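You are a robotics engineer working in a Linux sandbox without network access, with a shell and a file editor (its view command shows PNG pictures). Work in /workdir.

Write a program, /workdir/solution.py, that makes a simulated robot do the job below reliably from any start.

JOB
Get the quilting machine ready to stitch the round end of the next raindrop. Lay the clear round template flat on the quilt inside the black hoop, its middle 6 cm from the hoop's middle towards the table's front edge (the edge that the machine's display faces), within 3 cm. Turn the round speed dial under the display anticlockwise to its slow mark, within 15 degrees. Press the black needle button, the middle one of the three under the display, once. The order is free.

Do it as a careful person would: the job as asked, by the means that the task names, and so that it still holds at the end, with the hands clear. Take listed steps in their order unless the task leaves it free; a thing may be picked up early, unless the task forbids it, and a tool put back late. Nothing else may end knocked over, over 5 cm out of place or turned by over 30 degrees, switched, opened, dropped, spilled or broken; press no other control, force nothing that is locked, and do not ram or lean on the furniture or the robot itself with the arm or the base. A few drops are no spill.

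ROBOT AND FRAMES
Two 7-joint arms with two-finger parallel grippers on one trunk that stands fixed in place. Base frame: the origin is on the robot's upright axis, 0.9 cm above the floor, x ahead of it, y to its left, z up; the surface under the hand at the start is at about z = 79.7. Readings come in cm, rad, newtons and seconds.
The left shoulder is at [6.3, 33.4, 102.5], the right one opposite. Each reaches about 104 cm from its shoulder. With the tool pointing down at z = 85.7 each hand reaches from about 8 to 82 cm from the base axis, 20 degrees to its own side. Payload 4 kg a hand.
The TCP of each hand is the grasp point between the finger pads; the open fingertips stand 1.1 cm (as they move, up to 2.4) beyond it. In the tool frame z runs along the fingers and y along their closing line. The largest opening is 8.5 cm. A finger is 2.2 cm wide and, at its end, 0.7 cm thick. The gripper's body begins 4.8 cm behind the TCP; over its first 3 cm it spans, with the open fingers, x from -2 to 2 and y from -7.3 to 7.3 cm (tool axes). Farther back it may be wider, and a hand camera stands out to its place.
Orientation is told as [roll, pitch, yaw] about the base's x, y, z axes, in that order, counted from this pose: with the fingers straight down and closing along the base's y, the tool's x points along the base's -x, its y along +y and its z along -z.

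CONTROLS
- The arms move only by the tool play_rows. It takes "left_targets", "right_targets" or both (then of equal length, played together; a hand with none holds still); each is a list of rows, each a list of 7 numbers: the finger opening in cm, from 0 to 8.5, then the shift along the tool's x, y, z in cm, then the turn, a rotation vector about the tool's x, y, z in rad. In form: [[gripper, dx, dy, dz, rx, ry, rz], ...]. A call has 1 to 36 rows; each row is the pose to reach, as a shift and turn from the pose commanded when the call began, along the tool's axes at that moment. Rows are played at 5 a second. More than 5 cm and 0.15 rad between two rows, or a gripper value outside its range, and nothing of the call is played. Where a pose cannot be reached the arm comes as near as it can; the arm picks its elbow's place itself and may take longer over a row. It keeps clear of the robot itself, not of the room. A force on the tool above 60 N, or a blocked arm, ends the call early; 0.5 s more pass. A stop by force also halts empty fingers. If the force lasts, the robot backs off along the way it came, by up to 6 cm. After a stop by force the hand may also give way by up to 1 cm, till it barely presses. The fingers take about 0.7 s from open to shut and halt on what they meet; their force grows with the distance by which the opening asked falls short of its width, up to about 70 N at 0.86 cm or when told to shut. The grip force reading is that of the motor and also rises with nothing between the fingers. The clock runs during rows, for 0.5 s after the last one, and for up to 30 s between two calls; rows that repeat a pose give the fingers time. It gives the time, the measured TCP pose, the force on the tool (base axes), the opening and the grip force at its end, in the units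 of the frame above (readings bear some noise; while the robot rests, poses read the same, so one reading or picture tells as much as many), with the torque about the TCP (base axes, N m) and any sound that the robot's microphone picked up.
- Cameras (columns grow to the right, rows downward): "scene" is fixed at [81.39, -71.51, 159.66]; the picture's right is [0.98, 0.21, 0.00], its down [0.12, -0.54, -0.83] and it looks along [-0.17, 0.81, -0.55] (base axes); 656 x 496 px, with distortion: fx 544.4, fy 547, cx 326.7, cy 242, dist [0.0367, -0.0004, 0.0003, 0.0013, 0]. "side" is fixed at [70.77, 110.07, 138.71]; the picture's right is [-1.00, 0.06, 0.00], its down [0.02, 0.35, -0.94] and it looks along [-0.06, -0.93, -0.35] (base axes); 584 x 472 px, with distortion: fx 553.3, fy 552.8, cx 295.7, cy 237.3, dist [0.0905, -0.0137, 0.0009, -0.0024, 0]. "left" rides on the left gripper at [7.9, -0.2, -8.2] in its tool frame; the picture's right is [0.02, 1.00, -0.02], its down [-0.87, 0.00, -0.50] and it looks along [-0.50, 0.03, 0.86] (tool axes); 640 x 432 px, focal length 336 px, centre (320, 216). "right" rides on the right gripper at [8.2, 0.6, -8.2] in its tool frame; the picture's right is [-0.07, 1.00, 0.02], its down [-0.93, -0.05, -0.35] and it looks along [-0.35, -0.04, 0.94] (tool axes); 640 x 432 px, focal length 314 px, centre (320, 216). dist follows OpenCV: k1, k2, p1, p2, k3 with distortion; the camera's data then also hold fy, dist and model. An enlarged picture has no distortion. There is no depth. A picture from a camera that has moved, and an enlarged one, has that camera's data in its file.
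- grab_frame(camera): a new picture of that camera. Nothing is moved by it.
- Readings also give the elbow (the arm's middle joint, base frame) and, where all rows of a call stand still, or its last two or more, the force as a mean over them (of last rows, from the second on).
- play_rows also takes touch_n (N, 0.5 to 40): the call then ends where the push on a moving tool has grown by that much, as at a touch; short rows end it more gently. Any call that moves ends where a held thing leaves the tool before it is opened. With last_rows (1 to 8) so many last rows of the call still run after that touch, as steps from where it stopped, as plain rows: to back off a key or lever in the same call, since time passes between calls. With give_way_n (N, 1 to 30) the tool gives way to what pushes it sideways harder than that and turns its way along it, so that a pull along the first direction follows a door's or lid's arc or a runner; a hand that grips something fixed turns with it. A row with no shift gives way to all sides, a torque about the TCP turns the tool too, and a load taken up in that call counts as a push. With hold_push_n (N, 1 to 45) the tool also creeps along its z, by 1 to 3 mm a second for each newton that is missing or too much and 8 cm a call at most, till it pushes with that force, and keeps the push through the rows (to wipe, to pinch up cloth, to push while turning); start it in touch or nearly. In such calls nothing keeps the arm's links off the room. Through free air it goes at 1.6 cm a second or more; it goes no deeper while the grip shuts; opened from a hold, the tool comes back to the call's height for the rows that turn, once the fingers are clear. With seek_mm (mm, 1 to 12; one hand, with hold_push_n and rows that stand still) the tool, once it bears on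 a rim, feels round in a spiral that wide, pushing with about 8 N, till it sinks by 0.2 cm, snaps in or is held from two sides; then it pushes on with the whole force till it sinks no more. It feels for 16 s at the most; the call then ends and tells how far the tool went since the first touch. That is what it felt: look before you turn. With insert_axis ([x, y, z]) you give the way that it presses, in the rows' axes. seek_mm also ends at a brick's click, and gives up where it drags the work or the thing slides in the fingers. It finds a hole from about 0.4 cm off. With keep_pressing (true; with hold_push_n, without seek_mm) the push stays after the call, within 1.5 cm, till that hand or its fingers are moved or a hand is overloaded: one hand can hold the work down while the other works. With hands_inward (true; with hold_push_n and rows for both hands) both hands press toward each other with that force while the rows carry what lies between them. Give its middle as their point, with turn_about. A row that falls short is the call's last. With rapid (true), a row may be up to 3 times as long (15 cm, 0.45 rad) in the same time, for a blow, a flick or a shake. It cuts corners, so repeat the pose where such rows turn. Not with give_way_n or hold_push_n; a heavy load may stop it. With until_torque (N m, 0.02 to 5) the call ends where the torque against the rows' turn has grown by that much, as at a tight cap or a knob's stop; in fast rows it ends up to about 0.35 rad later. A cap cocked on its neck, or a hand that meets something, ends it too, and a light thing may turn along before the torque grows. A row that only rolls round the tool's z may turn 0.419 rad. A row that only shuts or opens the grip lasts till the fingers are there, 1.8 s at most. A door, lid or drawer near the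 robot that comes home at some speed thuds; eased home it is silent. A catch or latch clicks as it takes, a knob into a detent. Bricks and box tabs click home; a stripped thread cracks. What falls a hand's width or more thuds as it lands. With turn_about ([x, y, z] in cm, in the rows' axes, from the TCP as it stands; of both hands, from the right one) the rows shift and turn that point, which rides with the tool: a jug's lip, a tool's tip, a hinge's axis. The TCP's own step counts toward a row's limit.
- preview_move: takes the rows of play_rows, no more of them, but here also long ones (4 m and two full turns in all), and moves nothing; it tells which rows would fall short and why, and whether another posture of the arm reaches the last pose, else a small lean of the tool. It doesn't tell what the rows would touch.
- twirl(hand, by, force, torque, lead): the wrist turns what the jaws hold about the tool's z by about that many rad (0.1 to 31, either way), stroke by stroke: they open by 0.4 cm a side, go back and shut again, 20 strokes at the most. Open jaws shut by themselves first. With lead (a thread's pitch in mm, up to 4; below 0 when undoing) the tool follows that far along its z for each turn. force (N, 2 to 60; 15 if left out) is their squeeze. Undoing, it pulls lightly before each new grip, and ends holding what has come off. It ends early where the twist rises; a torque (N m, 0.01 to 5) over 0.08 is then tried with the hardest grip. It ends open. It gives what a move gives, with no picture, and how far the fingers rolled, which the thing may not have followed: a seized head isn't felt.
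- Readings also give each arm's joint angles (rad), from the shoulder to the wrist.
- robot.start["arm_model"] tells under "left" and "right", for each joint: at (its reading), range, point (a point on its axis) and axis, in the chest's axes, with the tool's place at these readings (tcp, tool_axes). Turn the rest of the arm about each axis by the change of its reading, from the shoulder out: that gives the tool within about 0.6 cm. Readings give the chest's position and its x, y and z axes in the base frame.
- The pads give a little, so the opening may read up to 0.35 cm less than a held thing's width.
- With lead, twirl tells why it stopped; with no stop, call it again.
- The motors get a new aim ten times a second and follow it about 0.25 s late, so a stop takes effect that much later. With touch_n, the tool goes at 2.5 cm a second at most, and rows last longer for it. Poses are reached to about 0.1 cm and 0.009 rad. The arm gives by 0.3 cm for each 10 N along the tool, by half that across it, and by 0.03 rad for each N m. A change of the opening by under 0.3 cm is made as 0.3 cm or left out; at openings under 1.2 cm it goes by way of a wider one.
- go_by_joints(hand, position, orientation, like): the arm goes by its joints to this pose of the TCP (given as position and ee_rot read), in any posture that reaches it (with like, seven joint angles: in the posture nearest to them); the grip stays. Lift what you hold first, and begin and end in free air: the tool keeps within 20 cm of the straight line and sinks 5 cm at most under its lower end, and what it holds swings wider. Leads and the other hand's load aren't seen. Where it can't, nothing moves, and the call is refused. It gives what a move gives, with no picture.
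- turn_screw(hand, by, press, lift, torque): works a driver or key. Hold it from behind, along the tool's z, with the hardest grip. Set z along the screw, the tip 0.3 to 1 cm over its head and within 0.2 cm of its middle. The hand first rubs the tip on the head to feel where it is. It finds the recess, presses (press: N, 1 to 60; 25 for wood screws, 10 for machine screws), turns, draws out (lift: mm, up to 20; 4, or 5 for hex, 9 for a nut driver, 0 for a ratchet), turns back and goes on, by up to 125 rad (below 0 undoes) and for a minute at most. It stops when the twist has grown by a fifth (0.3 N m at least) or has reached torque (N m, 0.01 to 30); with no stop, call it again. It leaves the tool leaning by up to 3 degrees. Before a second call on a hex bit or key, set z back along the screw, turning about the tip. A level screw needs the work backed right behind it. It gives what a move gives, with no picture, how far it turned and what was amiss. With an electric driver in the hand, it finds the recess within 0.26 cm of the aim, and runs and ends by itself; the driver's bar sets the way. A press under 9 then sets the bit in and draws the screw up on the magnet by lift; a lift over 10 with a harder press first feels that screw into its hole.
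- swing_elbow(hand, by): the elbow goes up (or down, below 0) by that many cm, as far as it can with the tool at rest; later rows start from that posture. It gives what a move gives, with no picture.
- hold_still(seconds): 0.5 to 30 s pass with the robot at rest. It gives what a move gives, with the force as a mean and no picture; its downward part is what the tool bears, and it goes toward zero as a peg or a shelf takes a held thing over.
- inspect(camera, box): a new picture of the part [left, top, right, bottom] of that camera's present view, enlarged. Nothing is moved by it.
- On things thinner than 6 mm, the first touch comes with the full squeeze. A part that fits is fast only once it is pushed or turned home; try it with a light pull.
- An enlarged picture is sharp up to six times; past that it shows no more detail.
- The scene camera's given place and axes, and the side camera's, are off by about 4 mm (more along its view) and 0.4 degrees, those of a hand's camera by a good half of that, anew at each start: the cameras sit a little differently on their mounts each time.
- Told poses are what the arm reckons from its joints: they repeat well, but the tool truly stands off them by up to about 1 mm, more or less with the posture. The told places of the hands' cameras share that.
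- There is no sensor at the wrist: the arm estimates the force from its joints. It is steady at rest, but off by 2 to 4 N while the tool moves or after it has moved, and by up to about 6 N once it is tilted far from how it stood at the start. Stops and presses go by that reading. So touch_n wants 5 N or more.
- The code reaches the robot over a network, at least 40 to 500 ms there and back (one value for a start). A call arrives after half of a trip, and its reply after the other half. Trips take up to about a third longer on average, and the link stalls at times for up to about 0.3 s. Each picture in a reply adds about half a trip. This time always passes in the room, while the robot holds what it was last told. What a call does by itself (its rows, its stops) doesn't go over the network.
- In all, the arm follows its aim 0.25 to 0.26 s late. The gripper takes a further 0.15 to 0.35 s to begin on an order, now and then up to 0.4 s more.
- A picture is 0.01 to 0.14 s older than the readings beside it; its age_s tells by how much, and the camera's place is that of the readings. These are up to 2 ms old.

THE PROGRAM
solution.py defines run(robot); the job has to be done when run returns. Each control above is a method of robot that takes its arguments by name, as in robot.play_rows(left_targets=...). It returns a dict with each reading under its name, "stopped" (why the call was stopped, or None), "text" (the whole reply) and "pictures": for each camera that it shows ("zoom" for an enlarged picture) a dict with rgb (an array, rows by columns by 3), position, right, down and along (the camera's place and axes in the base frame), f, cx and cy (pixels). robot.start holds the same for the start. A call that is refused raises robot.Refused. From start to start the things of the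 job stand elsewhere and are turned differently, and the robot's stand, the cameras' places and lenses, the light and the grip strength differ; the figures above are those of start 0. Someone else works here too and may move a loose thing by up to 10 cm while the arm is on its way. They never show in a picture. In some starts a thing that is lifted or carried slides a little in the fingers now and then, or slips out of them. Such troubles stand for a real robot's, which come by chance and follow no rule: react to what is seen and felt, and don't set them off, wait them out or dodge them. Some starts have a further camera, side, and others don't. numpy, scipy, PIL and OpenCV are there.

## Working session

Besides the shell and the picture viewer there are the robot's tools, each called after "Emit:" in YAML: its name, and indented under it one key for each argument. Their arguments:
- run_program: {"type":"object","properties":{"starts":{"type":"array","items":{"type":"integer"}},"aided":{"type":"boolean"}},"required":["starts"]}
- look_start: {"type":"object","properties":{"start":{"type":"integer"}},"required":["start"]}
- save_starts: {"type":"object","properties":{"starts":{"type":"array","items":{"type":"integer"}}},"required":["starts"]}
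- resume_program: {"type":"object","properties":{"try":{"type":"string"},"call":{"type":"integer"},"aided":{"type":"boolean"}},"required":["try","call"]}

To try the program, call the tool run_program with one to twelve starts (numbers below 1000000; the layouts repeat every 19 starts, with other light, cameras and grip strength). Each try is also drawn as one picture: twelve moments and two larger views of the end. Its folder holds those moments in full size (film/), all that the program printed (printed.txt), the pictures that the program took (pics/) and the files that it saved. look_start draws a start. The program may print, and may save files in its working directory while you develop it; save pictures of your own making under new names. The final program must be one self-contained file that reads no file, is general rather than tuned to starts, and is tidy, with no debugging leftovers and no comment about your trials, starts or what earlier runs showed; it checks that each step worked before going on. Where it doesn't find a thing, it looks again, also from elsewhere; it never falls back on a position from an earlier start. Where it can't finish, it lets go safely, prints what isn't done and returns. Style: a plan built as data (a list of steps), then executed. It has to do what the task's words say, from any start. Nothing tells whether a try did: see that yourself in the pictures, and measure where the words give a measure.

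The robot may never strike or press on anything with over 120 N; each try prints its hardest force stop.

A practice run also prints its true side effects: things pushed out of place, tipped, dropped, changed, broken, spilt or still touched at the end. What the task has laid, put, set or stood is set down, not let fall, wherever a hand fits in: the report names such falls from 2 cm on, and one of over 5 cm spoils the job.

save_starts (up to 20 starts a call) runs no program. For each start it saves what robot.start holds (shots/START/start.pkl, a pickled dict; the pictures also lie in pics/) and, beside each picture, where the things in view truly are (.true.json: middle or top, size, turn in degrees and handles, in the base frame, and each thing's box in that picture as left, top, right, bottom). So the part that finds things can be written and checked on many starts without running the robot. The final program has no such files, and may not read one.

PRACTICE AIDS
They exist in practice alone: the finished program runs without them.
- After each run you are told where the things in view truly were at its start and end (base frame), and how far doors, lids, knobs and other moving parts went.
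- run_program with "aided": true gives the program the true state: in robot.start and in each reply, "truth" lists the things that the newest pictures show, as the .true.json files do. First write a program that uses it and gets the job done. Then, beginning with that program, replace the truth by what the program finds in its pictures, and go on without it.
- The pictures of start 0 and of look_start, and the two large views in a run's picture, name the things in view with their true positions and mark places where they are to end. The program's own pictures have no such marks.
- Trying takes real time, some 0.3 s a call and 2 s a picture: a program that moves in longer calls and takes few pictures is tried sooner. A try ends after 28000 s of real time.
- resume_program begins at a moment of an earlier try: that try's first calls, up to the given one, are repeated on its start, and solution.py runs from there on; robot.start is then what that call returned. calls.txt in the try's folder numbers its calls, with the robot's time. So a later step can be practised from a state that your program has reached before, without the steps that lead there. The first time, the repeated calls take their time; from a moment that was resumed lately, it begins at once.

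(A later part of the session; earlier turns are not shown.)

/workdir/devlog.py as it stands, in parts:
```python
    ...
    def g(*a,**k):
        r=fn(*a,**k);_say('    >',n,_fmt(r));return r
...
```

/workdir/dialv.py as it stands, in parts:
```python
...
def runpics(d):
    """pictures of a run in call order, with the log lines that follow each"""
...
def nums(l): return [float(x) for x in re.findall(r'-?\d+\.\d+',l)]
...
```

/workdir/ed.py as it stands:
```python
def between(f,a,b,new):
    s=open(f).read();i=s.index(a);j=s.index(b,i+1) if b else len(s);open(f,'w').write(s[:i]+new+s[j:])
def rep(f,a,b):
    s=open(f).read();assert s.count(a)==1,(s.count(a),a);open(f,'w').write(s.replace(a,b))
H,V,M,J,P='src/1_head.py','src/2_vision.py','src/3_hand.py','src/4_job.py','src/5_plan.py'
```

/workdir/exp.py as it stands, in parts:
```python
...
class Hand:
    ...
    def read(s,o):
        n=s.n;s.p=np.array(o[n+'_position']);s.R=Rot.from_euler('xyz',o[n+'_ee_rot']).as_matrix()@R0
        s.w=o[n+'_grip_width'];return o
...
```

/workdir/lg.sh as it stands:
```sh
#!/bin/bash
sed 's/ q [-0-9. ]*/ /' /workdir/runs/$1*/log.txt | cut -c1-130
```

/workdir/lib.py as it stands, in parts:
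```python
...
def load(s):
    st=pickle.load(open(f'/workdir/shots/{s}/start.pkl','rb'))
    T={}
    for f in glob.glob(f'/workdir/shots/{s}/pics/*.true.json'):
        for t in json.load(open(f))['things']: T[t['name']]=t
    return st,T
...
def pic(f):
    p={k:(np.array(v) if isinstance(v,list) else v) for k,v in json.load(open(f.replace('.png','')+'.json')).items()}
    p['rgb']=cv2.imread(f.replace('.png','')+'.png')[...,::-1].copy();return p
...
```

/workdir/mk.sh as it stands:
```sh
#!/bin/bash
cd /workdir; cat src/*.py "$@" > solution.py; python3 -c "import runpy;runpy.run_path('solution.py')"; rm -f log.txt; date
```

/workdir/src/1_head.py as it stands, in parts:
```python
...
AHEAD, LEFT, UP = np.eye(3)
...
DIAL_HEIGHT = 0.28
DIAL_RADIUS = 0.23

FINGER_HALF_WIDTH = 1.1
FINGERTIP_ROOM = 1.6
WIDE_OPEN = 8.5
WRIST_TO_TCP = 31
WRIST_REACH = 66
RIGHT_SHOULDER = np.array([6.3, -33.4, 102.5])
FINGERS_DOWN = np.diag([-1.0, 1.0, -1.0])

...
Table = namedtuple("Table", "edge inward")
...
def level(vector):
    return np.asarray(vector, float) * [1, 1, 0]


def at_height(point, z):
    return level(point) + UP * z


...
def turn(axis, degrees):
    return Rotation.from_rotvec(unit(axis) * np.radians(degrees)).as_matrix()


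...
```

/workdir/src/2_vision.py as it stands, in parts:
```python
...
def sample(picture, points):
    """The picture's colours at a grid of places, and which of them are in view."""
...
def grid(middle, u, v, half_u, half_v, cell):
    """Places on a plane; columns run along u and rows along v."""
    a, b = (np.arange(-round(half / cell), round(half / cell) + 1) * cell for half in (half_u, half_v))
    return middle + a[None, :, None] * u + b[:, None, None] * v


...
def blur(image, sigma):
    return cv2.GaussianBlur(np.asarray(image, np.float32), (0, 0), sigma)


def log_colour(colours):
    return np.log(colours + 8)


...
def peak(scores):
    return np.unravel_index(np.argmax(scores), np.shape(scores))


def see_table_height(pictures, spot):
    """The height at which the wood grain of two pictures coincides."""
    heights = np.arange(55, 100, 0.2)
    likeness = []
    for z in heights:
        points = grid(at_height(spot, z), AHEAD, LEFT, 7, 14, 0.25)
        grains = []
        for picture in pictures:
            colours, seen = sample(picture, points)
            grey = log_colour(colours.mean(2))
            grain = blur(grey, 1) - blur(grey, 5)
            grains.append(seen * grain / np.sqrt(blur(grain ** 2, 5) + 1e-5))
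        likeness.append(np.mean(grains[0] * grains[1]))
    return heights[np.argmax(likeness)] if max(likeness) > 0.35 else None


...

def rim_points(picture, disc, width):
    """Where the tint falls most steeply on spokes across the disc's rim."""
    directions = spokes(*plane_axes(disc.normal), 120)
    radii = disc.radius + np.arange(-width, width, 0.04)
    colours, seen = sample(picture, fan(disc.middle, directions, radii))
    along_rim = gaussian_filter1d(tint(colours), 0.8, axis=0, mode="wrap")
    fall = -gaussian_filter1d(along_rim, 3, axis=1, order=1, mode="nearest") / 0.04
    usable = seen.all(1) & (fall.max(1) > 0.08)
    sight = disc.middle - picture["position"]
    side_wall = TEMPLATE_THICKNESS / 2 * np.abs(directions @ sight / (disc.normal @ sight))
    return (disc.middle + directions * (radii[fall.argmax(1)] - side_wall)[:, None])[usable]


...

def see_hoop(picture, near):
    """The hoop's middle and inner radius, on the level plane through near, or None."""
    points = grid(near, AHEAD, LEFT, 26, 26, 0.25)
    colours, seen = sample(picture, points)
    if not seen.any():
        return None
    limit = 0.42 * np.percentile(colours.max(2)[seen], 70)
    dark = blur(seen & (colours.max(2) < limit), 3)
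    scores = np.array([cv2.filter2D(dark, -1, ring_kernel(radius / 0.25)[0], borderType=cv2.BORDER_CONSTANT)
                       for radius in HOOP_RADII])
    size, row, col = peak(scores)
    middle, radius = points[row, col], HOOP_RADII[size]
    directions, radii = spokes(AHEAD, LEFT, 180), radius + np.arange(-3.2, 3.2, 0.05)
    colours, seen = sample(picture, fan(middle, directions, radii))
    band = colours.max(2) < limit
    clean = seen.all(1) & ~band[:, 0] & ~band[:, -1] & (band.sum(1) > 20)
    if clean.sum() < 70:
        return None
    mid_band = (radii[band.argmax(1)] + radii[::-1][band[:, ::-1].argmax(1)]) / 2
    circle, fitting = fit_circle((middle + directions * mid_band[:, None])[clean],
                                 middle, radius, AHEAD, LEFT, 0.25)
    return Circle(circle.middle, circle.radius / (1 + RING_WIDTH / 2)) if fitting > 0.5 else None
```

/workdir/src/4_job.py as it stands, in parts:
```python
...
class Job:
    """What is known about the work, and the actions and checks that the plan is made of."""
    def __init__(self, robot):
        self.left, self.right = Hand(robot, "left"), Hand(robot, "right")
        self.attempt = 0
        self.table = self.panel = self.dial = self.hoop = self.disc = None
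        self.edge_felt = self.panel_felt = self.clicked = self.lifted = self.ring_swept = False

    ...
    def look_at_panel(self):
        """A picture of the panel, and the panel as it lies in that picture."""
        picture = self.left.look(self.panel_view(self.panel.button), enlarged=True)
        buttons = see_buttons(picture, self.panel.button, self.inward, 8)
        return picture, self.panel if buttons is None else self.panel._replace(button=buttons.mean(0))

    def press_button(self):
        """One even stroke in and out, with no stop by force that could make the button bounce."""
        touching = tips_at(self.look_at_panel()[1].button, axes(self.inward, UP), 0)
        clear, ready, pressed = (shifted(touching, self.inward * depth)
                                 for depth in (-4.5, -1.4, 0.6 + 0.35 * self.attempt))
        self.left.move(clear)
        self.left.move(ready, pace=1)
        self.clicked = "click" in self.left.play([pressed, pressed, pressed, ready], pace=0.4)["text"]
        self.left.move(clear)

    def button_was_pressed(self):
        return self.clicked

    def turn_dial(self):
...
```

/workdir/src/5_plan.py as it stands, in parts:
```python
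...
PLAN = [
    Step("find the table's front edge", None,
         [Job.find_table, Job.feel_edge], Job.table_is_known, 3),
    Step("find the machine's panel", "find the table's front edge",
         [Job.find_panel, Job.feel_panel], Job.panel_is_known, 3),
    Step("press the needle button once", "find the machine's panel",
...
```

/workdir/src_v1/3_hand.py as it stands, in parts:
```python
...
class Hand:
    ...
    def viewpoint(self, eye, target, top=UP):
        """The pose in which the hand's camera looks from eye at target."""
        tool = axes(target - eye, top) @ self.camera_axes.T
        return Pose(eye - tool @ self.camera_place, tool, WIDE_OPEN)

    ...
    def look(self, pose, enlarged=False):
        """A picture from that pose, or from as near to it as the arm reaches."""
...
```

Emit:
save_starts:
  starts: [220,221,222,223,224,225,226,227,228,229,230,231,232,233,234,235,236,237,238,239]

```text
shots/220: start.pkl, pics/000_scene.true.json, pics/000_right.true.json, pics/000_left.true.json, pics/000_side.true.json
shots/221: start.pkl, pics/000_scene.true.json, pics/000_right.true.json, pics/000_left.true.json, pics/000_side.true.json
shots/222: start.pkl, pics/000_scene.true.json, pics/000_right.true.json, pics/000_left.true.json, pics/000_side.true.json
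shots/223: start.pkl, pics/000_scene.true.json, pics/000_right.true.json, pics/000_left.true.json, pics/000_side.true.json
shots/224: start.pkl, pics/000_scene.true.json, pics/000_right.true.json, pics/000_left.true.json, pics/000_side.true.json
shots/225: start.pkl, pics/000_scene.true.json, pics/000_right.true.json, pics/000_left.true.json, pics/000_side.true.json
shots/226: start.pkl, pics/000_scene.true.json, pics/000_right.true.json, pics/000_left.true.json, pics/000_side.true.json
shots/227: start.pkl, pics/000_scene.true.json, pics/000_right.true.json, pics/000_left.true.json, pics/000_side.true.json
shots/228: start.pkl, pics/000_scene.true.json, pics/000_right.true.json, pics/000_left.true.json, pics/000_side.true.json
shots/229: start.pkl, pics/000_scene.true.json, pics/000_right.true.json, pics/000_left.true.json, pics/000_side.true.json
shots/230: start.pkl, pics/000_scene.true.json, pics/000_right.true.json, pics/000_left.true.json, pics/000_side.true.json
shots/231: start.pkl, pics/000_scene.true.json, pics/000_right.true.json, pics/000_left.true.json, pics/000_side.true.json
shots/232: start.pkl, pics/000_scene.true.json, pics/000_right.true.json, pics/000_left.true.json, pics/000_side.true.json
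shots/233: start.pkl, pics/000_scene.true.json, pics/000_right.true.json, pics/000_left.true.json, pics/000_side.true.json
shots/234: start.pkl, pics/000_scene.true.json, pics/000_right.true.json, pics/000_left.true.json, pics/000_side.true.json
shots/235: start.pkl, pics/000_scene.true.json, pics/000_right.true.json, pics/000_left.true.json, pics/000_side.true.json
shots/236: start.pkl, pics/000_scene.true.json, pics/000_right.true.json, pics/000_left.true.json, pics/000_side.true.json
shots/237: start.pkl, pics/000_scene.true.json, pics/000_right.true.json, pics/000_left.true.json, pics/000_side.true.json
shots/238: start.pkl, pics/000_scene.true.json, pics/000_right.true.json, pics/000_left.true.json, pics/000_side.true.json
shots/239: start.pkl, pics/000_scene.true.json, pics/000_right.true.json, pics/000_left.true.json, pics/000_side.true.json
```

Emit:
save_starts:
  starts: [240,241,242,243,244,245,246,247,248,249,250,251,252,253,254,255,256,257,258,259]

```text
shots/240: start.pkl, pics/000_scene.true.json, pics/000_right.true.json, pics/000_left.true.json, pics/000_side.true.json
shots/241: start.pkl, pics/000_scene.true.json, pics/000_right.true.json, pics/000_left.true.json, pics/000_side.true.json
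shots/242: start.pkl, pics/000_scene.true.json, pics/000_right.true.json, pics/000_left.true.json, pics/000_side.true.json
shots/243: start.pkl, pics/000_scene.true.json, pics/000_right.true.json, pics/000_left.true.json, pics/000_side.true.json
shots/244: start.pkl, pics/000_scene.true.json, pics/000_right.true.json, pics/000_left.true.json, pics/000_side.true.json
shots/245: start.pkl, pics/000_scene.true.json, pics/000_right.true.json, pics/000_left.true.json, pics/000_side.true.json
shots/246: start.pkl, pics/000_scene.true.json, pics/000_right.true.json, pics/000_left.true.json, pics/000_side.true.json
shots/247: start.pkl, pics/000_scene.true.json, pics/000_right.true.json, pics/000_left.true.json, pics/000_side.true.json
shots/248: start.pkl, pics/000_scene.true.json, pics/000_right.true.json, pics/000_left.true.json, pics/000_side.true.json
shots/249: start.pkl, pics/000_scene.true.json, pics/000_right.true.json, pics/000_left.true.json, pics/000_side.true.json
shots/250: start.pkl, pics/000_scene.true.json, pics/000_right.true.json, pics/000_left.true.json, pics/000_side.true.json
shots/251: start.pkl, pics/000_scene.true.json, pics/000_right.true.json, pics/000_left.true.json, pics/000_side.true.json
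shots/252: start.pkl, pics/000_scene.true.json, pics/000_right.true.json, pics/000_left.true.json, pics/000_side.true.json
shots/253: start.pkl, pics/000_scene.true.json, pics/000_right.true.json, pics/000_left.true.json, pics/000_side.true.json
shots/254: start.pkl, pics/000_scene.true.json, pics/000_right.true.json, pics/000_left.true.json, pics/000_side.true.json
shots/255: start.pkl, pics/000_scene.true.json, pics/000_right.true.json, pics/000_left.true.json, pics/000_side.true.json
shots/256: start.pkl, pics/000_scene.true.json, pics/000_right.true.json, pics/000_left.true.json, pics/000_side.true.json
shots/257: start.pkl, pics/000_scene.true.json, pics/000_right.true.json, pics/000_left.true.json, pics/000_side.true.json
shots/258: start.pkl, pics/000_scene.true.json, pics/000_right.true.json, pics/000_left.true.json, pics/000_side.true.json
shots/259: start.pkl, pics/000_scene.true.json, pics/000_right.true.json, pics/000_left.true.json, pics/000_side.true.json
```

Emit:
save_starts:
  starts: [260,261,262,263,264,265,266,267,268,269,270,271,272,273,274,275,276,277,278,279]

```text
shots/260: start.pkl, pics/000_scene.true.json, pics/000_right.true.json, pics/000_left.true.json, pics/000_side.true.json
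shots/261: start.pkl, pics/000_scene.true.json, pics/000_right.true.json, pics/000_left.true.json, pics/000_side.true.json
shots/262: start.pkl, pics/000_scene.true.json, pics/000_right.true.json, pics/000_left.true.json, pics/000_side.true.json
shots/263: start.pkl, pics/000_scene.true.json, pics/000_right.true.json, pics/000_left.true.json, pics/000_side.true.json
shots/264: start.pkl, pics/000_scene.true.json, pics/000_right.true.json, pics/000_left.true.json, pics/000_side.true.json
shots/265: start.pkl, pics/000_scene.true.json, pics/000_right.true.json, pics/000_left.true.json, pics/000_side.true.json
shots/266: start.pkl, pics/000_scene.true.json, pics/000_right.true.json, pics/000_left.true.json, pics/000_side.true.json
shots/267: start.pkl, pics/000_scene.true.json, pics/000_right.true.json, pics/000_left.true.json, pics/000_side.true.json
shots/268: start.pkl, pics/000_scene.true.json, pics/000_right.true.json, pics/000_left.true.json, pics/000_side.true.json
shots/269: start.pkl, pics/000_scene.true.json, pics/000_right.true.json, pics/000_left.true.json, pics/000_side.true.json
shots/270: start.pkl, pics/000_scene.true.json, pics/000_right.true.json, pics/000_left.true.json, pics/000_side.true.json
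shots/271: start.pkl, pics/000_scene.true.json, pics/000_right.true.json, pics/000_left.true.json, pics/000_side.true.json
shots/272: start.pkl, pics/000_scene.true.json, pics/000_right.true.json, pics/000_left.true.json, pics/000_side.true.json
shots/273: start.pkl, pics/000_scene.true.json, pics/000_right.true.json, pics/000_left.true.json, pics/000_side.true.json
shots/274: start.pkl, pics/000_scene.true.json, pics/000_right.true.json, pics/000_left.true.json, pics/000_side.true.json
shots/275: start.pkl, pics/000_scene.true.json, pics/000_right.true.json, pics/000_left.true.json, pics/000_side.true.json
shots/276: start.pkl, pics/000_scene.true.json, pics/000_right.true.json, pics/000_left.true.json, pics/000_side.true.json
shots/277: start.pkl, pics/000_scene.true.json, pics/000_right.true.json, pics/000_left.true.json, pics/000_side.true.json
shots/278: start.pkl, pics/000_scene.true.json, pics/000_right.true.json, pics/000_left.true.json, pics/000_side.true.json
shots/279: start.pkl, pics/000_scene.true.json, pics/000_right.true.json, pics/000_left.true.json, pics/000_side.true.json
```

Emit:
save_starts:
  starts: [280,281,282,283,284,285,286,287,288,289,290,291,292,293,294,295,296,297,298,299]

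```text
shots/280: start.pkl, pics/000_scene.true.json, pics/000_right.true.json, pics/000_left.true.json, pics/000_side.true.json
shots/281: start.pkl, pics/000_scene.true.json, pics/000_right.true.json, pics/000_left.true.json, pics/000_side.true.json
shots/282: start.pkl, pics/000_scene.true.json, pics/000_right.true.json, pics/000_left.true.json, pics/000_side.true.json
shots/283: start.pkl, pics/000_scene.true.json, pics/000_right.true.json, pics/000_left.true.json, pics/000_side.true.json
shots/284: start.pkl, pics/000_scene.true.json, pics/000_right.true.json, pics/000_left.true.json, pics/000_side.true.json
shots/285: start.pkl, pics/000_scene.true.json, pics/000_right.true.json, pics/000_left.true.json, pics/000_side.true.json
shots/286: start.pkl, pics/000_scene.true.json, pics/000_right.true.json, pics/000_left.true.json, pics/000_side.true.json
shots/287: start.pkl, pics/000_scene.true.json, pics/000_right.true.json, pics/000_left.true.json, pics/000_side.true.json
shots/288: start.pkl, pics/000_scene.true.json, pics/000_right.true.json, pics/000_left.true.json, pics/000_side.true.json
shots/289: start.pkl, pics/000_scene.true.json, pics/000_right.true.json, pics/000_left.true.json, pics/000_side.true.json
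shots/290: start.pkl, pics/000_scene.true.json, pics/000_right.true.json, pics/000_left.true.json, pics/000_side.true.json
shots/291: start.pkl, pics/000_scene.true.json, pics/000_right.true.json, pics/000_left.true.json, pics/000_side.true.json
shots/292: start.pkl, pics/000_scene.true.json, pics/000_right.true.json, pics/000_left.true.json, pics/000_side.true.json
shots/293: start.pkl, pics/000_scene.true.json, pics/000_right.true.json, pics/000_left.true.json, pics/000_side.true.json
shots/294: start.pkl, pics/000_scene.true.json, pics/000_right.true.json, pics/000_left.true.json, pics/000_side.true.json
shots/295: start.pkl, pics/000_scene.true.json, pics/000_right.true.json, pics/000_left.true.json, pics/000_side.true.json
shots/296: start.pkl, pics/000_scene.true.json, pics/000_right.true.json, pics/000_left.true.json, pics/000_side.true.json
shots/297: start.pkl, pics/000_scene.true.json, pics/000_right.true.json, pics/000_left.true.json, pics/000_side.true.json
shots/298: start.pkl, pics/000_scene.true.json, pics/000_right.true.json, pics/000_left.true.json, pics/000_side.true.json
shots/299: start.pkl, pics/000_scene.true.json, pics/000_right.true.json, pics/000_left.true.json, pics/000_side.true.json
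```

```bash
cd /workdir && cat > expo.py <<'E'
import glob,numpy as np,cv2
S={}
for f in glob.glob('shots/*/pics/000_*.png'):
    a=cv2.imread(f).astype(np.float32);g=a.mean(2);c=f.split('_')[-1][:-4];s=f.split('/')[1]
    b1=cv2.GaussianBlur(g,(0,0),1);b3=cv2.GaussianBlur(g,(0,0),3)
    gm=lambda x:np.percentile(np.hypot(*np.gradient(x)),99.5)
    S.setdefault(c,[]).append((s,g.mean(),g.std()/g.mean(),np.median(abs(g-b1)),gm(b1)/gm(b3),a[...,2].mean()/a[...,0].mean(),a[...,1].mean()/g.mean()))
for c,v in S.items():
    print(c,len(v))
    for i,n in enumerate(['mean','contrast','noise','sharp','r/b','g'],1):
        w=sorted(v,key=lambda t:t[i]);f=lambda l:' '.join('%s:%.2f'%(t[0],t[i]) for t in l)
        print('  ',n,f(w[:3]),'| med %.2f |'%w[len(w)//2][i],f(w[-4:]))
E
python3 expo.py
```

```text
scene 119
   mean 203:56.61 277:57.05 201:58.62 | med 73.11 | 207:92.02 4:95.19 229:100.22 204:100.61
   contrast 285:0.48 245:0.49 231:0.50 | med 0.57 | 240:0.65 243:0.65 271:0.66 224:0.67
   noise 201:0.62 16:0.64 1:0.64 | med 0.97 | 211:1.53 232:1.58 207:1.59 206:1.61
   sharp 201:1.80 255:1.82 254:1.83 | med 2.10 | 286:2.29 17:2.31 216:2.32 209:2.41
   r/b 277:1.02 293:1.03 226:1.05 | med 1.24 | 281:1.44 18:1.46 286:1.47 252:1.51
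   g 16:0.91 290:0.92 291:0.93 | med 0.98 | 299:1.03 200:1.04 223:1.04 221:1.04
left 119
   mean 209:51.36 298:53.57 220:53.70 | med 68.84 | 236:87.08 207:87.94 245:88.45 204:89.34
   contrast 205:0.43 216:0.47 285:0.48 | med 0.56 | 239:0.64 295:0.65 6:0.66 278:0.66
   noise 214:0.55 211:0.56 10:0.59 | med 0.95 | 268:1.50 207:1.61 244:1.67 241:1.71
   sharp 214:1.63 211:1.69 6:1.71 | med 1.96 | 233:2.19 247:2.20 284:2.21 290:2.22
   r/b 6:1.17 202:1.18 12:1.22 | med 1.43 | 292:1.77 254:1.87 235:1.87 256:1.88
   g 16:0.89 230:0.91 297:0.92 | med 0.98 | 260:1.04 225:1.05 5:1.06 200:1.07
right 119
   mean 298:56.05 279:57.84 209:58.01 | med 71.04 | 229:88.04 11:88.88 211:93.17 215:96.77
   contrast 272:0.43 205:0.47 223:0.47 | med 0.55 | 9:0.63 271:0.63 6:0.65 278:0.65
   noise 232:0.52 4:0.57 0:0.57 | med 0.99 | 240:1.61 252:1.64 281:1.66 233:1.77
   sharp 253:1.63 4:1.72 13:1.75 | med 2.02 | 229:2.26 236:2.27 285:2.30 265:2.34
   r/b 12:1.06 217:1.14 6:1.15 | med 1.41 | 212:1.74 1:1.74 241:1.79 235:1.87
   g 256:0.91 249:0.92 227:0.92 | med 0.98 | 234:1.03 294:1.03 288:1.04 200:1.05
side 119
   mean 211:46.85 299:52.41 220:58.06 | med 71.77 | 4:91.51 226:92.42 15:94.50 204:94.95
   contrast 249:0.39 222:0.40 285:0.42 | med 0.52 | 239:0.61 264:0.61 214:0.62 254:0.63
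   noise 267:0.51 209:0.54 284:0.55 | med 0.81 | 238:1.41 257:1.45 221:1.47 251:1.54
   sharp 270:1.88 16:1.88 233:1.88 | med 2.15 | 18:2.34 276:2.35 211:2.39 231:2.40
   r/b 226:1.01 293:1.03 205:1.03 | med 1.25 | 259:1.43 236:1.48 276:1.49 211:1.55
   g 215:0.92 239:0.92 226:0.93 | med 0.99 | 214:1.04 234:1.04 271:1.05 203:1.06
```

```bash
cd /workdir && cat tv.py | head; cat > te.py <<'E'
from dialv import *
def cases():
    for d in sorted(glob.glob('runs/00[5689]*')+glob.glob('runs/010*')+glob.glob('runs/02[5-9]*')+glob.glob('runs/03*')):
        try: R=runpics(d)
        except Exception: continue
        for i,(f,l,r) in enumerate(R):
            if r and 'see_table' in r[0]:
                n=nums(r[0]);ps=[pic(R[i-1][0]),pic(f)];yield d[5:],ps,np.array([49,round(ps[1]['position'][1]),0.]),n
def grain(picture,points):
    colours,seen=sample(picture,points);grey=log_colour(colours.mean(2));g=blur(grey,1)-blur(grey,5)
    return seen*g/np.sqrt(blur(g**2,5)+1e-5)
def scores(pictures,spot,z):
    middle, cell, half = np.array([36, spot[1], z]), 0.2, 20
    yaws = np.arange(-16, 16.1, 0.4);S=[]
    for yaw in yaws:
        inward = turn(UP, yaw) @ AHEAD
        points = grid(middle, inward, 3 * np.cross(UP, inward), half, 7, cell)
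        (first, seen_first), (second, seen_second) = (sample(picture, points) for picture in pictures)
        first, second = log_colour(first), log_colour(second)
        change = blur(first - second, 2)
        change = np.linalg.norm(change - np.median(change[:, -60:], (0, 1)), axis=2)
        unlike = np.where(seen_first & seen_second, np.minimum(change / 0.15, 1), 1).mean(0)
        K=np.sign(np.arange(-20, 21)) / 20
        split = np.maximum(np.convolve(np.pad(unlike, 20, "edge"),K, "valid"),0)
        s1,s2 = (np.linalg.norm(np.median(gaussian_filter1d(p, 1, axis=1, order=1), 0),axis=1) for p in (first,second))
        like=(grain(pictures[0],points)*grain(pictures[1],points)).mean(0)
        K=np.sign(np.arange(-40, 41)) / 40
        sp2=np.maximum(-np.convolve(np.pad(like,40),K,'valid'),0)
        S.append([s2*split**2,np.sqrt(s1*s2)*split**2,s2*sp2**2,np.sqrt(s1*s2)*sp2**2,np.sqrt(s1*s2)*sp2*split,s2*sp2**2*split])
    return np.moveaxis(np.array(S),1,0),yaws
if __name__=='__main__':
  for d,ps,spot,n in cases():
    z=see_table_height(ps,spot);S,yaws=scores(ps,spot,z);o=''
    for s in S:
        r,c=peak(s);t=s.copy();t[:,max(0,c-8):c+9]=0;o+=' |%5.1f %4.1f %4.1f %3.0f'%(16+c*.2,yaws[r],1000*s[r,c],min(99,s[r,c]/t.max()))
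    print(d[:3]+d[9:],o)
E
python3 te.py
```

```text
from lib import *
import time,os
exec(open('src/1_head.py').read()+open('src/2_vision.py').read())
np.set_printoptions(suppress=True,precision=2,linewidth=170)
def lay(s):
    T=load(s%19)[1];bed=np.array(T['machine bed']['top']);sc=T['machine bed']['size'][0]/34;n=unit(T['speed dial']['axis']);return T,bed,sc,n
00939  | 40.4  6.4 101.4   3 | 40.2  6.8 62.1   9 | 18.8  0.4 62.0   1 | 40.2  6.8 32.5   4 | 40.2  6.8 45.0   6 | 40.4  6.4 36.0   3
00940  | 32.8  2.0 104.5   3 | 32.8  1.6 45.5   5 | 32.8  2.0 105.2   3 | 32.8  1.6 43.2   2 | 32.8  1.6 44.3   4 | 32.8  2.0 56.1   8
00945  | 34.6 -4.8 96.4   4 | 34.8 -4.8 55.3  11 | 34.6 -4.8 143.9   3 | 34.8 -4.8 76.0   6 | 34.8 -4.8 64.8   9 | 34.6 -4.8 79.3  12
00952  | 31.2  6.8 56.1   4 | 31.2  6.8 26.2   8 | 22.8  0.4 195.7   2 | 31.2  6.8 40.2   2 | 31.2  6.8 32.5   5 | 31.2  6.8 32.9   2
00954  | 30.6 -5.6 49.0   3 | 30.6 -5.6 30.3   7 | 30.4 -5.6 93.4   1 | 30.6 -5.6 56.3   3 | 30.6 -5.6 41.3   5 | 30.6 -5.6 35.9   4
00956  | 40.8  2.4 58.6   1 | 40.6  2.4 53.3   4 | 40.8  2.4 38.0   1 | 40.6  2.4 35.9   2 | 40.6  2.4 43.7   3 | 40.8  2.4 30.4   3
01057  | 34.6  2.4 69.5   2 | 34.8  2.8 29.4   6 | 22.2  0.4 91.9   1 | 34.4  2.8 32.8   4 | 34.4  2.8 30.0   5 | 34.6  2.8 30.7   2
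01060  | 36.8  0.4 75.7   2 | 37.0  0.0 44.8   9 | 36.8  0.4 122.7   1 | 37.0  0.0 78.7   4 | 37.0  0.0 59.4   6 | 36.8  0.4 73.0   4
01062  | 33.6 -5.2 47.0   3 | 33.8 -5.2 24.9  11 | 33.6 -5.2 87.2   9 | 33.8 -5.2 42.4   4 | 33.8 -5.2 32.5   7 | 33.6 -5.2 34.9  15
01063  | 31.2  0.4 115.2   2 | 31.2 -0.4 56.5   8 | 18.8  0.0 104.2   1 | 31.2 -0.4 44.1   4 | 31.2 -0.4 49.9   6 | 31.2  0.4 53.4   2
01065  | 31.6  3.2 49.3   2 | 31.8  3.2 27.7   6 | 21.8  0.0 87.5   1 | 31.8  3.2 46.0   4 | 31.8  3.2 35.7   5 | 31.6  3.2 33.7   3
01066  | 32.4 -4.4 90.4  10 | 32.6 -4.4 45.3   9 | 32.4 -4.4 113.0   5 | 32.6 -4.8 57.8   2 | 32.6 -4.8 50.8   5 | 32.4 -4.4 62.3   9
01067  | 30.0  2.8 32.1  12 | 30.0  2.8 18.1   7 | 21.2  0.4 123.8   2 | 30.0  2.8 36.1   4 | 30.0  2.8 25.6   6 | 30.0  2.8 22.4   5
01068  | 31.2  2.4 41.6   3 | 31.2  2.4 25.4   7 | 31.2  2.4 81.4   1 | 31.2  2.4 49.6   4 | 31.2  2.4 35.5   6 | 31.2  2.4 31.4   4
01069  | 31.8  4.0 94.5   6 | 32.0  4.0 42.8   8 | 31.8  4.0 102.2   4 | 32.0  4.0 43.6   3 | 32.0  4.0 43.2   5 | 31.8  4.0 55.3   9
01070  | 36.8 -3.6 70.1   4 | 36.8 -3.6 47.0   7 | 36.6 -4.0 124.7   2 | 36.8 -3.6 76.7   3 | 36.8 -3.6 60.0   5 | 36.6 -4.0 63.5   8
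01072  | 31.4  1.6 16.7  10 | 31.6  2.0  8.0   4 | 22.6  0.0 91.6   1 | 31.6  2.0 31.1   4 | 31.6  2.0 15.8   4 | 31.4  1.6 16.3   6
01074  | 34.4  0.8 60.0   3 | 34.6  0.8 37.9   5 | 34.4  0.4 64.5   1 | 34.2  1.2 44.1   1 | 34.2  1.2 40.0   3 | 34.4  0.8 35.3   3
02565  | 31.6  3.2 49.3   2 | 31.8  3.2 27.7   6 | 21.8  0.0 87.5   1 | 31.8  3.2 46.0   4 | 31.8  3.2 35.7   5 | 31.6  3.2 33.7   3
02569  | 31.8  4.0 94.5   6 | 32.0  4.0 42.8   8 | 31.8  4.0 102.2   4 | 32.0  4.0 43.6   3 | 32.0  4.0 43.2   5 | 31.8  4.0 55.3   9
02575  | 40.4  2.8 55.5   1 | 40.2  2.8 48.9   7 | 17.6  0.0 51.1   1 | 40.2  2.8 45.6   2 | 40.2  2.8 47.2   6 | 40.4  3.2 28.5   3
02576  | 22.0  0.4 83.9  12 | 35.0  2.8  7.8   3 | 35.0  2.8 23.7   3 | 35.0  2.8 26.8   2 | 35.0  2.8 14.5   3 | 35.0  2.8  9.0   4
02576  | 22.0  0.0 10.9   2 | 35.2  2.4  6.5   7 | 35.0  2.0 23.8   2 | 35.2  2.4 21.7   1 | 35.2  2.4 11.9   3 | 35.0  2.0  8.5   3
02576  | 20.0  0.0 181.9   7 | 18.2  0.4 15.6   1 | 20.0  0.0 88.7   2 | 34.6  2.0 33.6   3 | 34.6  2.0 22.9   4 | 20.0  0.0 48.2   3
02577  | 19.0  0.0 60.8   2 | 40.6  6.0 41.5   5 | 18.8  0.0 74.5   3 | 40.2  6.4 25.2   2 | 40.6  6.0 31.4   3 | 19.0  0.0 17.4   1
02577  | 18.8  0.0 79.9   2 | 41.0  6.4 34.3   7 | 18.8  0.0 77.1   2 | 41.0  6.4 34.5   4 | 41.0  6.4 34.4   5 | 41.0  6.4 22.8   1
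02577  | 17.6  0.0 67.6   3 | 17.4  0.0 18.9   1 | 39.4  6.4 36.6   2 | 40.2  6.4 23.6   3 | 40.2  6.4 20.5   2 | 39.4  6.4 14.7   2
02578  | 32.6  2.0 105.4   4 | 32.4  2.0 45.0   5 | 32.6  2.0 97.7   2 | 32.4  2.0 44.9   2 | 32.4  2.0 44.9   4 | 32.6  2.0 58.9   7
02579  | 37.0 -0.4 56.2   3 | 37.2  0.0 30.3   7 | 19.0  0.0 133.9   1 | 37.0  0.4 61.6   4 | 37.0  0.4 41.4   6 | 37.0 -0.4 47.6   3
02580  | 28.4  4.0 11.5   6 | 28.6  4.0  8.1   4 | 22.0  0.0 273.8   5 | 28.4  4.4 34.5   1 | 28.6  4.0 16.1   4 | 28.4  4.4 11.4   5
02581  | 33.8 -5.2 20.1   6 | 34.0 -4.8 11.7   5 | 33.8 -5.2 113.7   7 | 34.0 -4.8 62.6   4 | 34.0 -4.8 27.1   5 | 33.8 -5.2 30.2   9
02582  | 31.4  0.0 62.9   6 | 31.4 -0.4 35.8  11 | 18.8  0.0 139.2   2 | 31.4 -0.4 50.6   2 | 31.4 -0.4 42.6   6 | 31.4  0.0 35.8   3
```

```bash
cd /workdir && cat > /tmp/e.py <<'E'
from ed import *
between(V,'def see_table_height','def rim_points','''def grain_likeness(views):
    """At each place of two samplings, how well their fine patterns agree."""
    likeness = 1
    for colours, seen in views:
        grey = log_colour(colours.mean(2))
        grain = blur(grey, 1) - blur(grey, 5)
        likeness = likeness * seen * grain / np.sqrt(blur(grain ** 2, 5) + 1e-5)
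    return likeness


def rise(profile, width):
    """At each place, the mean over that many later ones less the mean over as many earlier ones."""
    return np.convolve(np.pad(profile, width, "edge"), np.sign(np.arange(width, -width - 1, -1)) / width, "valid")


def see_table_height(pictures, spot):
    """The height at which the wood grain of two pictures coincides."""
    heights = np.arange(55, 100, 0.2)
    patch = grid(level(spot), AHEAD, LEFT, 7, 14, 0.25)
    likeness = [grain_likeness(sample(picture, patch + UP * z) for picture in pictures).mean() for z in heights]
    return heights[np.argmax(likeness)] if max(likeness) > 0.35 else None


def see_table(pictures, spot):
    """The front edge: a line in both pictures, inside which they agree in colour and grain."""
    z = see_table_height(pictures, spot)
    if z is None:
        return None
    middle, cell, half = np.array([36, spot[1], z]), 0.2, 20
    yaws = np.arange(-16, 16.1, 0.4)
    scores = []
    for yaw in yaws:
        inward = turn(UP, yaw) @ AHEAD
        points = grid(middle, inward, 3 * np.cross(UP, inward), half, 7, cell)
        views = [sample(picture, points) for picture in pictures]
        logs = np.array([log_colour(colours) for colours, _ in views])
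        change = blur(logs[0] - logs[1], 2)
        change = np.linalg.norm(change - np.median(change[:, -60:], (0, 1)), axis=2)
        same_colour = views[0][1] * views[1][1] * np.maximum(1 - change / 0.15, 0)
        steps = np.linalg.norm(np.median(gaussian_filter1d(logs, 1, axis=2, order=1), 1), axis=2)
        scores.append(np.sqrt(steps.prod(0)) * (points[..., 0].mean(0) > BEYOND_CHEST)
                      * np.maximum(rise(same_colour.mean(0), 20), 0)
                      * np.maximum(rise(grain_likeness(views).mean(0), 40), 0))
    row, col = peak(scores)
    if scores[row][col] < 0.001:
        return None
    inward = turn(UP, yaws[row]) @ AHEAD
    return Table(middle + inward * (col * cell - half), inward)


''')
rep(H,'''WRIST_REACH = 66
''','''WRIST_REACH = 66
BEYOND_CHEST = 23.5     # nearer than this, a hand's camera sees the robot itself
''')
E
python3 -c "exec(open('/tmp/e.py').read())"; python3 - <<'E'
from te import *
print([(d[9:],)+tuple((lambda t:(round(float(t.edge[0]),1),round(float(np.degrees(t.inward[1])),1)))(see_table(ps,spot))) for d,ps,spot,n in cases()])
ims=[]
for d in ('025_start78','025_start81'):
    R=[(f,l,r) for f,l,r in runpics('runs/'+d) if 'left.png' in f]
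    a=cv2.imread(R[3][0]);b=cv2.imread(R[4][0]);print(R[3][1],R[4][1])
    ims.append(np.hstack([a,b]))
cv2.imwrite('pics/m.png',np.vstack(ims))
E
grep -n -B2 -A22 "def see_counter" base.py exp.py src_v1/*.py | head -5
```

```text
[('39', 40.2, 6.8), ('40', 32.8, 1.6), ('45', 34.8, -4.8), ('52', 31.2, 6.8), ('54', 30.6, -5.6), ('56', 40.6, 2.4), ('57', 34.4, 2.8), ('60', 37.0, 0.0), ('62', 33.8, -5.2), ('63', 31.2, -0.4), ('65', 31.8, 3.2), ('66', 32.6, -4.8), ('67', 30.0, 2.8), ('68', 31.2, 2.4), ('69', 32.0, 4.0), ('70', 36.8, -3.6), ('72', 31.6, 2.0), ('74', 34.2, 1.2), ('65', 31.8, 3.2), ('69', 32.0, 4.0), ('75', 40.2, 2.8), ('76', 35.0, 2.8), ('76', 35.2, 2.4), ('76', 34.6, 2.0), ('77', 40.6, 6.0), ('77', 41.0, 6.4), ('77', 40.2, 6.4), ('78', 32.4, 2.0), ('79', 37.0, 0.4), ('80', 28.6, 4.0), ('81', 34.0, -4.8), ('82', 31.4, -0.4)]
#17 pic left [49.0, 4.7, 70.8] 0 #39 pic left [49.0, 4.7, 70.8] 0
#17 pic left [48.1, 3.7, 80.8] 0 #45 pic left [48.1, 3.7, 80.8] 0
```

View /workdir/pics/m.png

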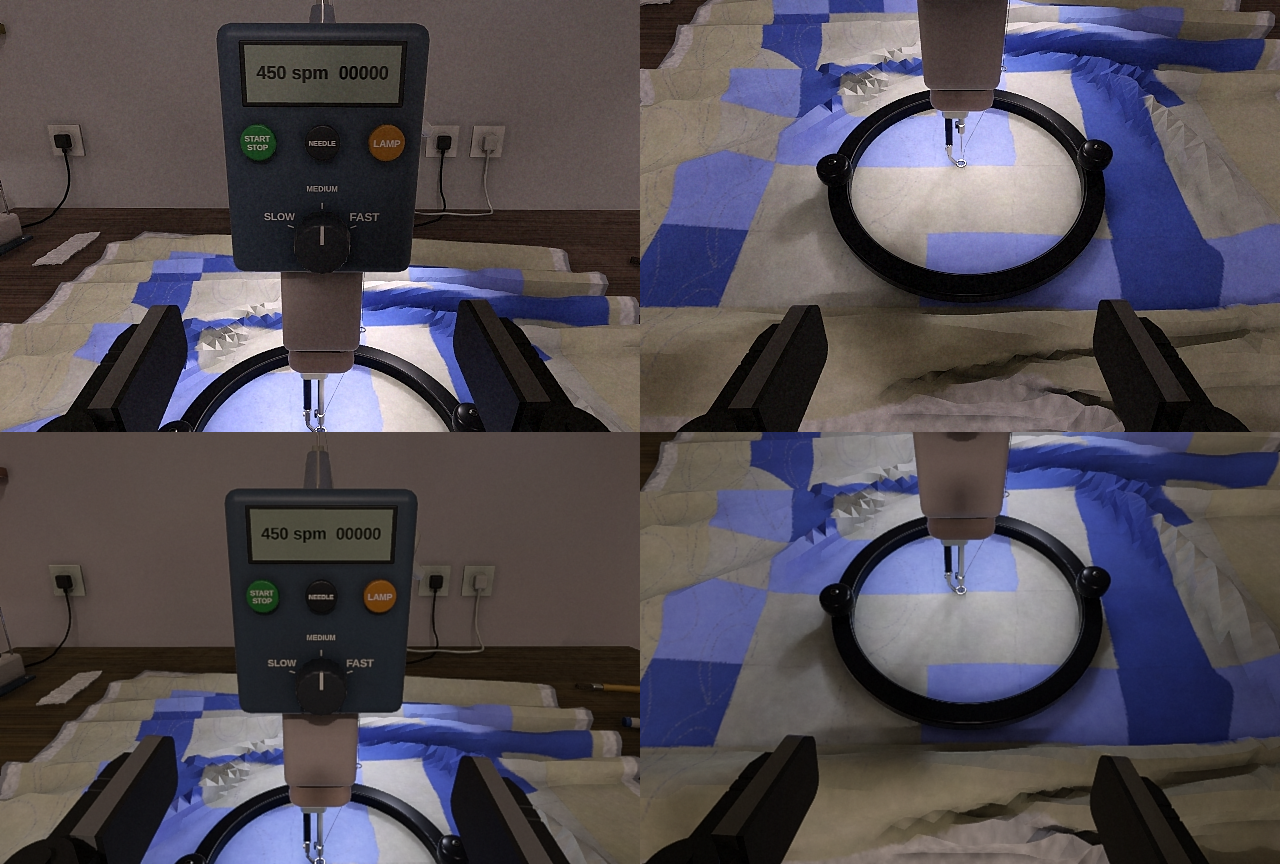

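```bash
cd /workdir && cat nb.py; python3 nb.py runs/025*; grep -A10 "def press_button" src_v1/4_job.py; for s in 69 65 78 79 80 81 82; do echo $s; ./lg.sh 025_start$s | grep -E "^#(20|25|26|31|32) "; done; python3 - <<'E'
import json
for s in (75,81):
    for p in json.load(open(f'/workdir/runs/025_start{s}/truths.json'))[:11]:
        T=p['truth'];print(s,p['call'],{k:T[k].get('at',T[k]) for k in ('needle bar','handwheel') if k in T} if 0 else [(k,[v for kk,v in T[k].items() if kk in('slid','turned','value','position','now','joint')]) for k in ('needle bar','handwheel') if k in T])
print(T.get('needle up and down button'))
E
```

```text
import json,sys
for d in sys.argv[1:]:
    o=[];last=None
    for e in json.load(open(d+'/truths.json')):
        v=[e['truth'][k]['now'] for k in ('handwheel',) if k in e['truth']]
        if v and v!=last: o.append((e['call'],v[0]));last=v
    nb=[e['truth']['needle bar']['now'] for e in json.load(open(d+'/truths.json')) if 'needle bar' in e['truth']]
    print(d[-8:],o,nb[-1:])
_start65 [(11, 0.0), (29, 179.2)] [3.3]
_start69 [(11, 0.0), (29, 179.1)] [2.94]
_start75 [(11, 0.0), (29, 179.1), (35, 359.2)] [-0.0]
_start76 [] []
_start77 [] []
_start78 [(11, 0.0), (29, 179.1)] [2.98]
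_start79 [(13, 0.0), (29, 179.2)] [3.09]
_start80 [(11, 0.0), (29, 179.2)] [3.33]
_start81 [(13, 0.0), (29, 179.2), (35, 359.3)] [-0.0]
_start82 [(11, 0.0), (29, 179.2)] [3.07]
    def press_button(self):
        """One even stroke in and out, with no stop by force that could make the button bounce."""
        touching = tips_at(self.look_at_panel()[1].button, axes(self.inward, UP), 0)
        clear, ready, pressed = (shifted(touching, self.inward * depth)
                                 for depth in (-4.5, -1.4, 0.65 + 0.35 * self.attempt))
        self.left.move(clear)
        self.left.move(ready, pace=1)
        self.clicked = "click" in self.left.play([pressed, pressed, pressed, ready], pace=0.4)["text"]
        self.left.move(clear)

    def button_was_pressed(self):
69
#20 pl l 53.7 p 74.6 13.6 91.0 f -2 -0 -3 w 0.0 stopped in row 9 (left hand): touch; 
#25 pl l 60.8 p 73.1 9.9 95.0 f -3 -2 -2 w 0.0 
#26 pl l 64.2 p 73.0 9.9 95.2 f 1 0 -3 w 0.0 heard: click
#31 pl l 71.1 p 74.3 10.1 90.0 f -2 -0 -2 w 5.45 
#32 pl l 73.1 p 74.3 10.0 90.0 f -2 1 -4 w 2.81 
65
#20 pl l 48.7 p 80.2 20.2 103.9 f 6 3 -1 w 0.0 stopped in row 8 (left hand): touch; 
#25 pl l 54.8 p 78.5 16.2 108.6 f 4 1 -1 w 0.0 
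#26 pl l 58.0 p 78.5 16.2 108.7 f 5 1 -0 w 0.0 heard: click
#31 pl l 64.0 p 79.9 16.4 103.0 f 7 2 -2 w 5.71 
#32 pl l 66.0 p 79.9 16.2 102.9 f 9 1 -3 w 3.17 
78
#20 pl l 49.3 p 76.6 15.1 92.5 f -1 -2 -1 w 0.0 stopped in row 9 (left hand): touch; 
#25 pl l 55.7 p 74.9 11.6 96.5 f -1 -3 -2 w 0.0 
#26 pl l 58.7 p 74.8 11.7 96.6 f -2 -3 -2 w 0.0 heard: click
#31 pl l 65.2 p 76.1 11.7 91.3 f -1 -2 -2 w 5.41 
#32 pl l 67.5 p 76.1 11.7 91.4 f -3 1 -1 w 2.83 
79
#20 pl l 49.0 p 83.5 11.4 95.8 f -1 1 0 w 0.0 stopped in row 8 (left hand): touch; 
#25 pl l 55.2 p 81.7 7.9 100.2 f 1 1 0 w 0.0 
#26 pl l 58.4 p 81.6 7.7 100.3 f 1 1 -0 w 0.0 heard: click
#31 pl l 64.2 p 82.9 7.9 94.8 f 1 1 -0 w 5.48 
#32 pl l 67.0 p 82.9 7.8 94.8 f 1 -0 0 w 2.96 
80
#20 pl l 51.9 p 76.5 20.7 104.1 f 0 1 0 w 0.0 stopped in row 8 (left hand): touch; 
#25 pl l 58.9 p 74.9 16.7 108.6 f 1 -0 -1 w 0.0 
#26 pl l 62.2 p 74.8 16.5 108.6 f 1 1 0 w 0.0 heard: click
#31 pl l 68.8 p 76.2 16.7 103.0 f 2 -0 -1 w 5.63 
#32 pl l 71.0 p 76.1 16.6 103.0 f 3 -1 0 w 3.2 
81
#20 pl l 52.9 p 86.7 9.9 105.3 f 0 -2 -2 w 0.0 stopped in row 8 (left hand): touch; 
#25 pl l 60.0 p 84.4 6.2 109.9 f 1 -2 -2 w 0.0 
#26 pl l 63.4 p 84.4 6.0 110.0 f 2 -2 -1 w 0.0 
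#31 pl l 70.1 p 84.4 6.2 109.8 f 1 -3 -1 w 0.0 
#32 pl l 73.7 p 84.3 6.0 110.0 f 1 -2 -1 w 0.0 heard: click
82
#20 pl l 47.9 p 77.7 11.4 95.9 f -2 -3 0 w 0.0 stopped in row 9 (left hand): touch; 
#25 pl l 54.1 p 75.8 7.7 100.0 f -1 -2 -1 w 0.0 
#26 pl l 57.3 p 75.8 7.7 100.1 f -0 -2 0 w 0.0 heard: click
#31 pl l 63.1 p 77.2 7.8 94.6 f -0 -2 -1 w 5.54 
#32 pl l 65.2 p 77.1 7.8 94.7 f 1 -0 1 w 2.96 
75 2 []
75 4 []
75 11 [('needle bar', [-0.0]), ('handwheel', [0.0])]
75 13 [('needle bar', [-0.0]), ('handwheel', [0.0])]
75 15 [('needle bar', [-0.0]), ('handwheel', [0.0])]
75 17 [('needle bar', [-0.0]), ('handwheel', [0.0])]
75 23 [('needle bar', [-0.0]), ('handwheel', [0.0])]
75 29 [('needle bar', [2.94]), ('handwheel', [179.1])]
75 35 [('needle bar', [-0.0]), ('handwheel', [359.2])]
75 43 [('needle bar', [-0.0]), ('handwheel', [359.2])]
75 45 [('needle bar', [-0.0]), ('handwheel', [359.2])]
81 2 []
81 4 []
81 11 []
81 13 [('needle bar', [-0.0]), ('handwheel', [0.0])]
81 15 [('needle bar', [-0.0]), ('handwheel', [0.0])]
81 17 [('needle bar', [-0.0]), ('handwheel', [0.0])]
81 23 [('needle bar', [-0.0]), ('handwheel', [0.0])]
81 29 [('needle bar', [3.35]), ('handwheel', [179.2])]
81 35 [('needle bar', [-0.0]), ('handwheel', [359.3])]
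81 43 [('needle bar', [-0.0]), ('handwheel', [359.3])]
81 45 [('needle bar', [-0.0]), ('handwheel', [359.3])]
{'name': 'needle up and down button', 'centre': [88.4, 5.8, 109.8], 'handles': [[88.2, 5.8, 109.8]], 'moves': 'slides', 'axis': [1.0, -0.09, 0.0], 'now': -0.0, 'shut_open': [0.0, 0.2]}
```

```bash
cd /workdir && cat > /tmp/e.py <<'E'
from ed import *
rep(H,'''DIAL_RADIUS = 0.23
''','''DIAL_RADIUS = 0.23
NEEDLE_BEHIND_BUTTONS = 1.0
NEEDLE_CLAMP_HEIGHT = 0.55
''')
rep(V,'''def see_hoop(''','''def see_change(before, after, cell):
    """The area in which two samplings of one patch differ, at their best alignment."""
    before, after = (blur(grey, 2) - blur(grey, 20) for grey in log_colour(np.mean([before, after], axis=3)))
    inner = before[6:-6, 6:-6]
    row, col = peak(-cv2.matchTemplate(after, inner, cv2.TM_SQDIFF))
    change = np.abs(after[row:row + inner.shape[0], col:col + inner.shape[1]] - inner)
    return np.sum(change > 0.08) * cell ** 2


def see_hoop(''')
rep(J,'''self.table = self.panel = self.dial''','''self.table = self.panel = self.needle = self.dial''')
rep(J,'''0.6 + 0.35 * self.attempt''','''0.9 + 0.3 * self.attempt''')
rep(J,'''        return self.clicked
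''','''        """The button has clicked, or the needle's clamp has moved since the first look."""
        button, _, span = self.panel
        clamp = at_height(button + self.inward * NEEDLE_BEHIND_BUTTONS * span,
                          self.top + NEEDLE_CLAMP_HEIGHT * span)
        picture = self.left.look(self.left.viewpoint(button - self.inward * 20, clamp), enlarged=True)
        patch = sample(picture, grid(clamp, -self.leftward, -UP, 2.2, 3.2, 0.04))[0]
        if self.needle is None:
            self.needle = patch
        return see_change(self.needle, patch, 0.04) > 0.5 or self.clicked
''')
E
python3 -c "exec(open('/tmp/e.py').read())"
cat > e4.py <<'E'

_pb=Job.press_button
def _press(job):
    job.look_at_panel();job.button_was_pressed();_pb(job)
PLAN[2].actions[0]=_press
_sc=see_change;_k=[0]
def see_change(a,b,c):
    np.save('needle%d.npy'%_k[0],b.astype(np.float16));_k[0]+=1;return _sc(a,b,c)
E
./mk.sh e4.py devlog.py
```

```text
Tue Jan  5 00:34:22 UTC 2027
```

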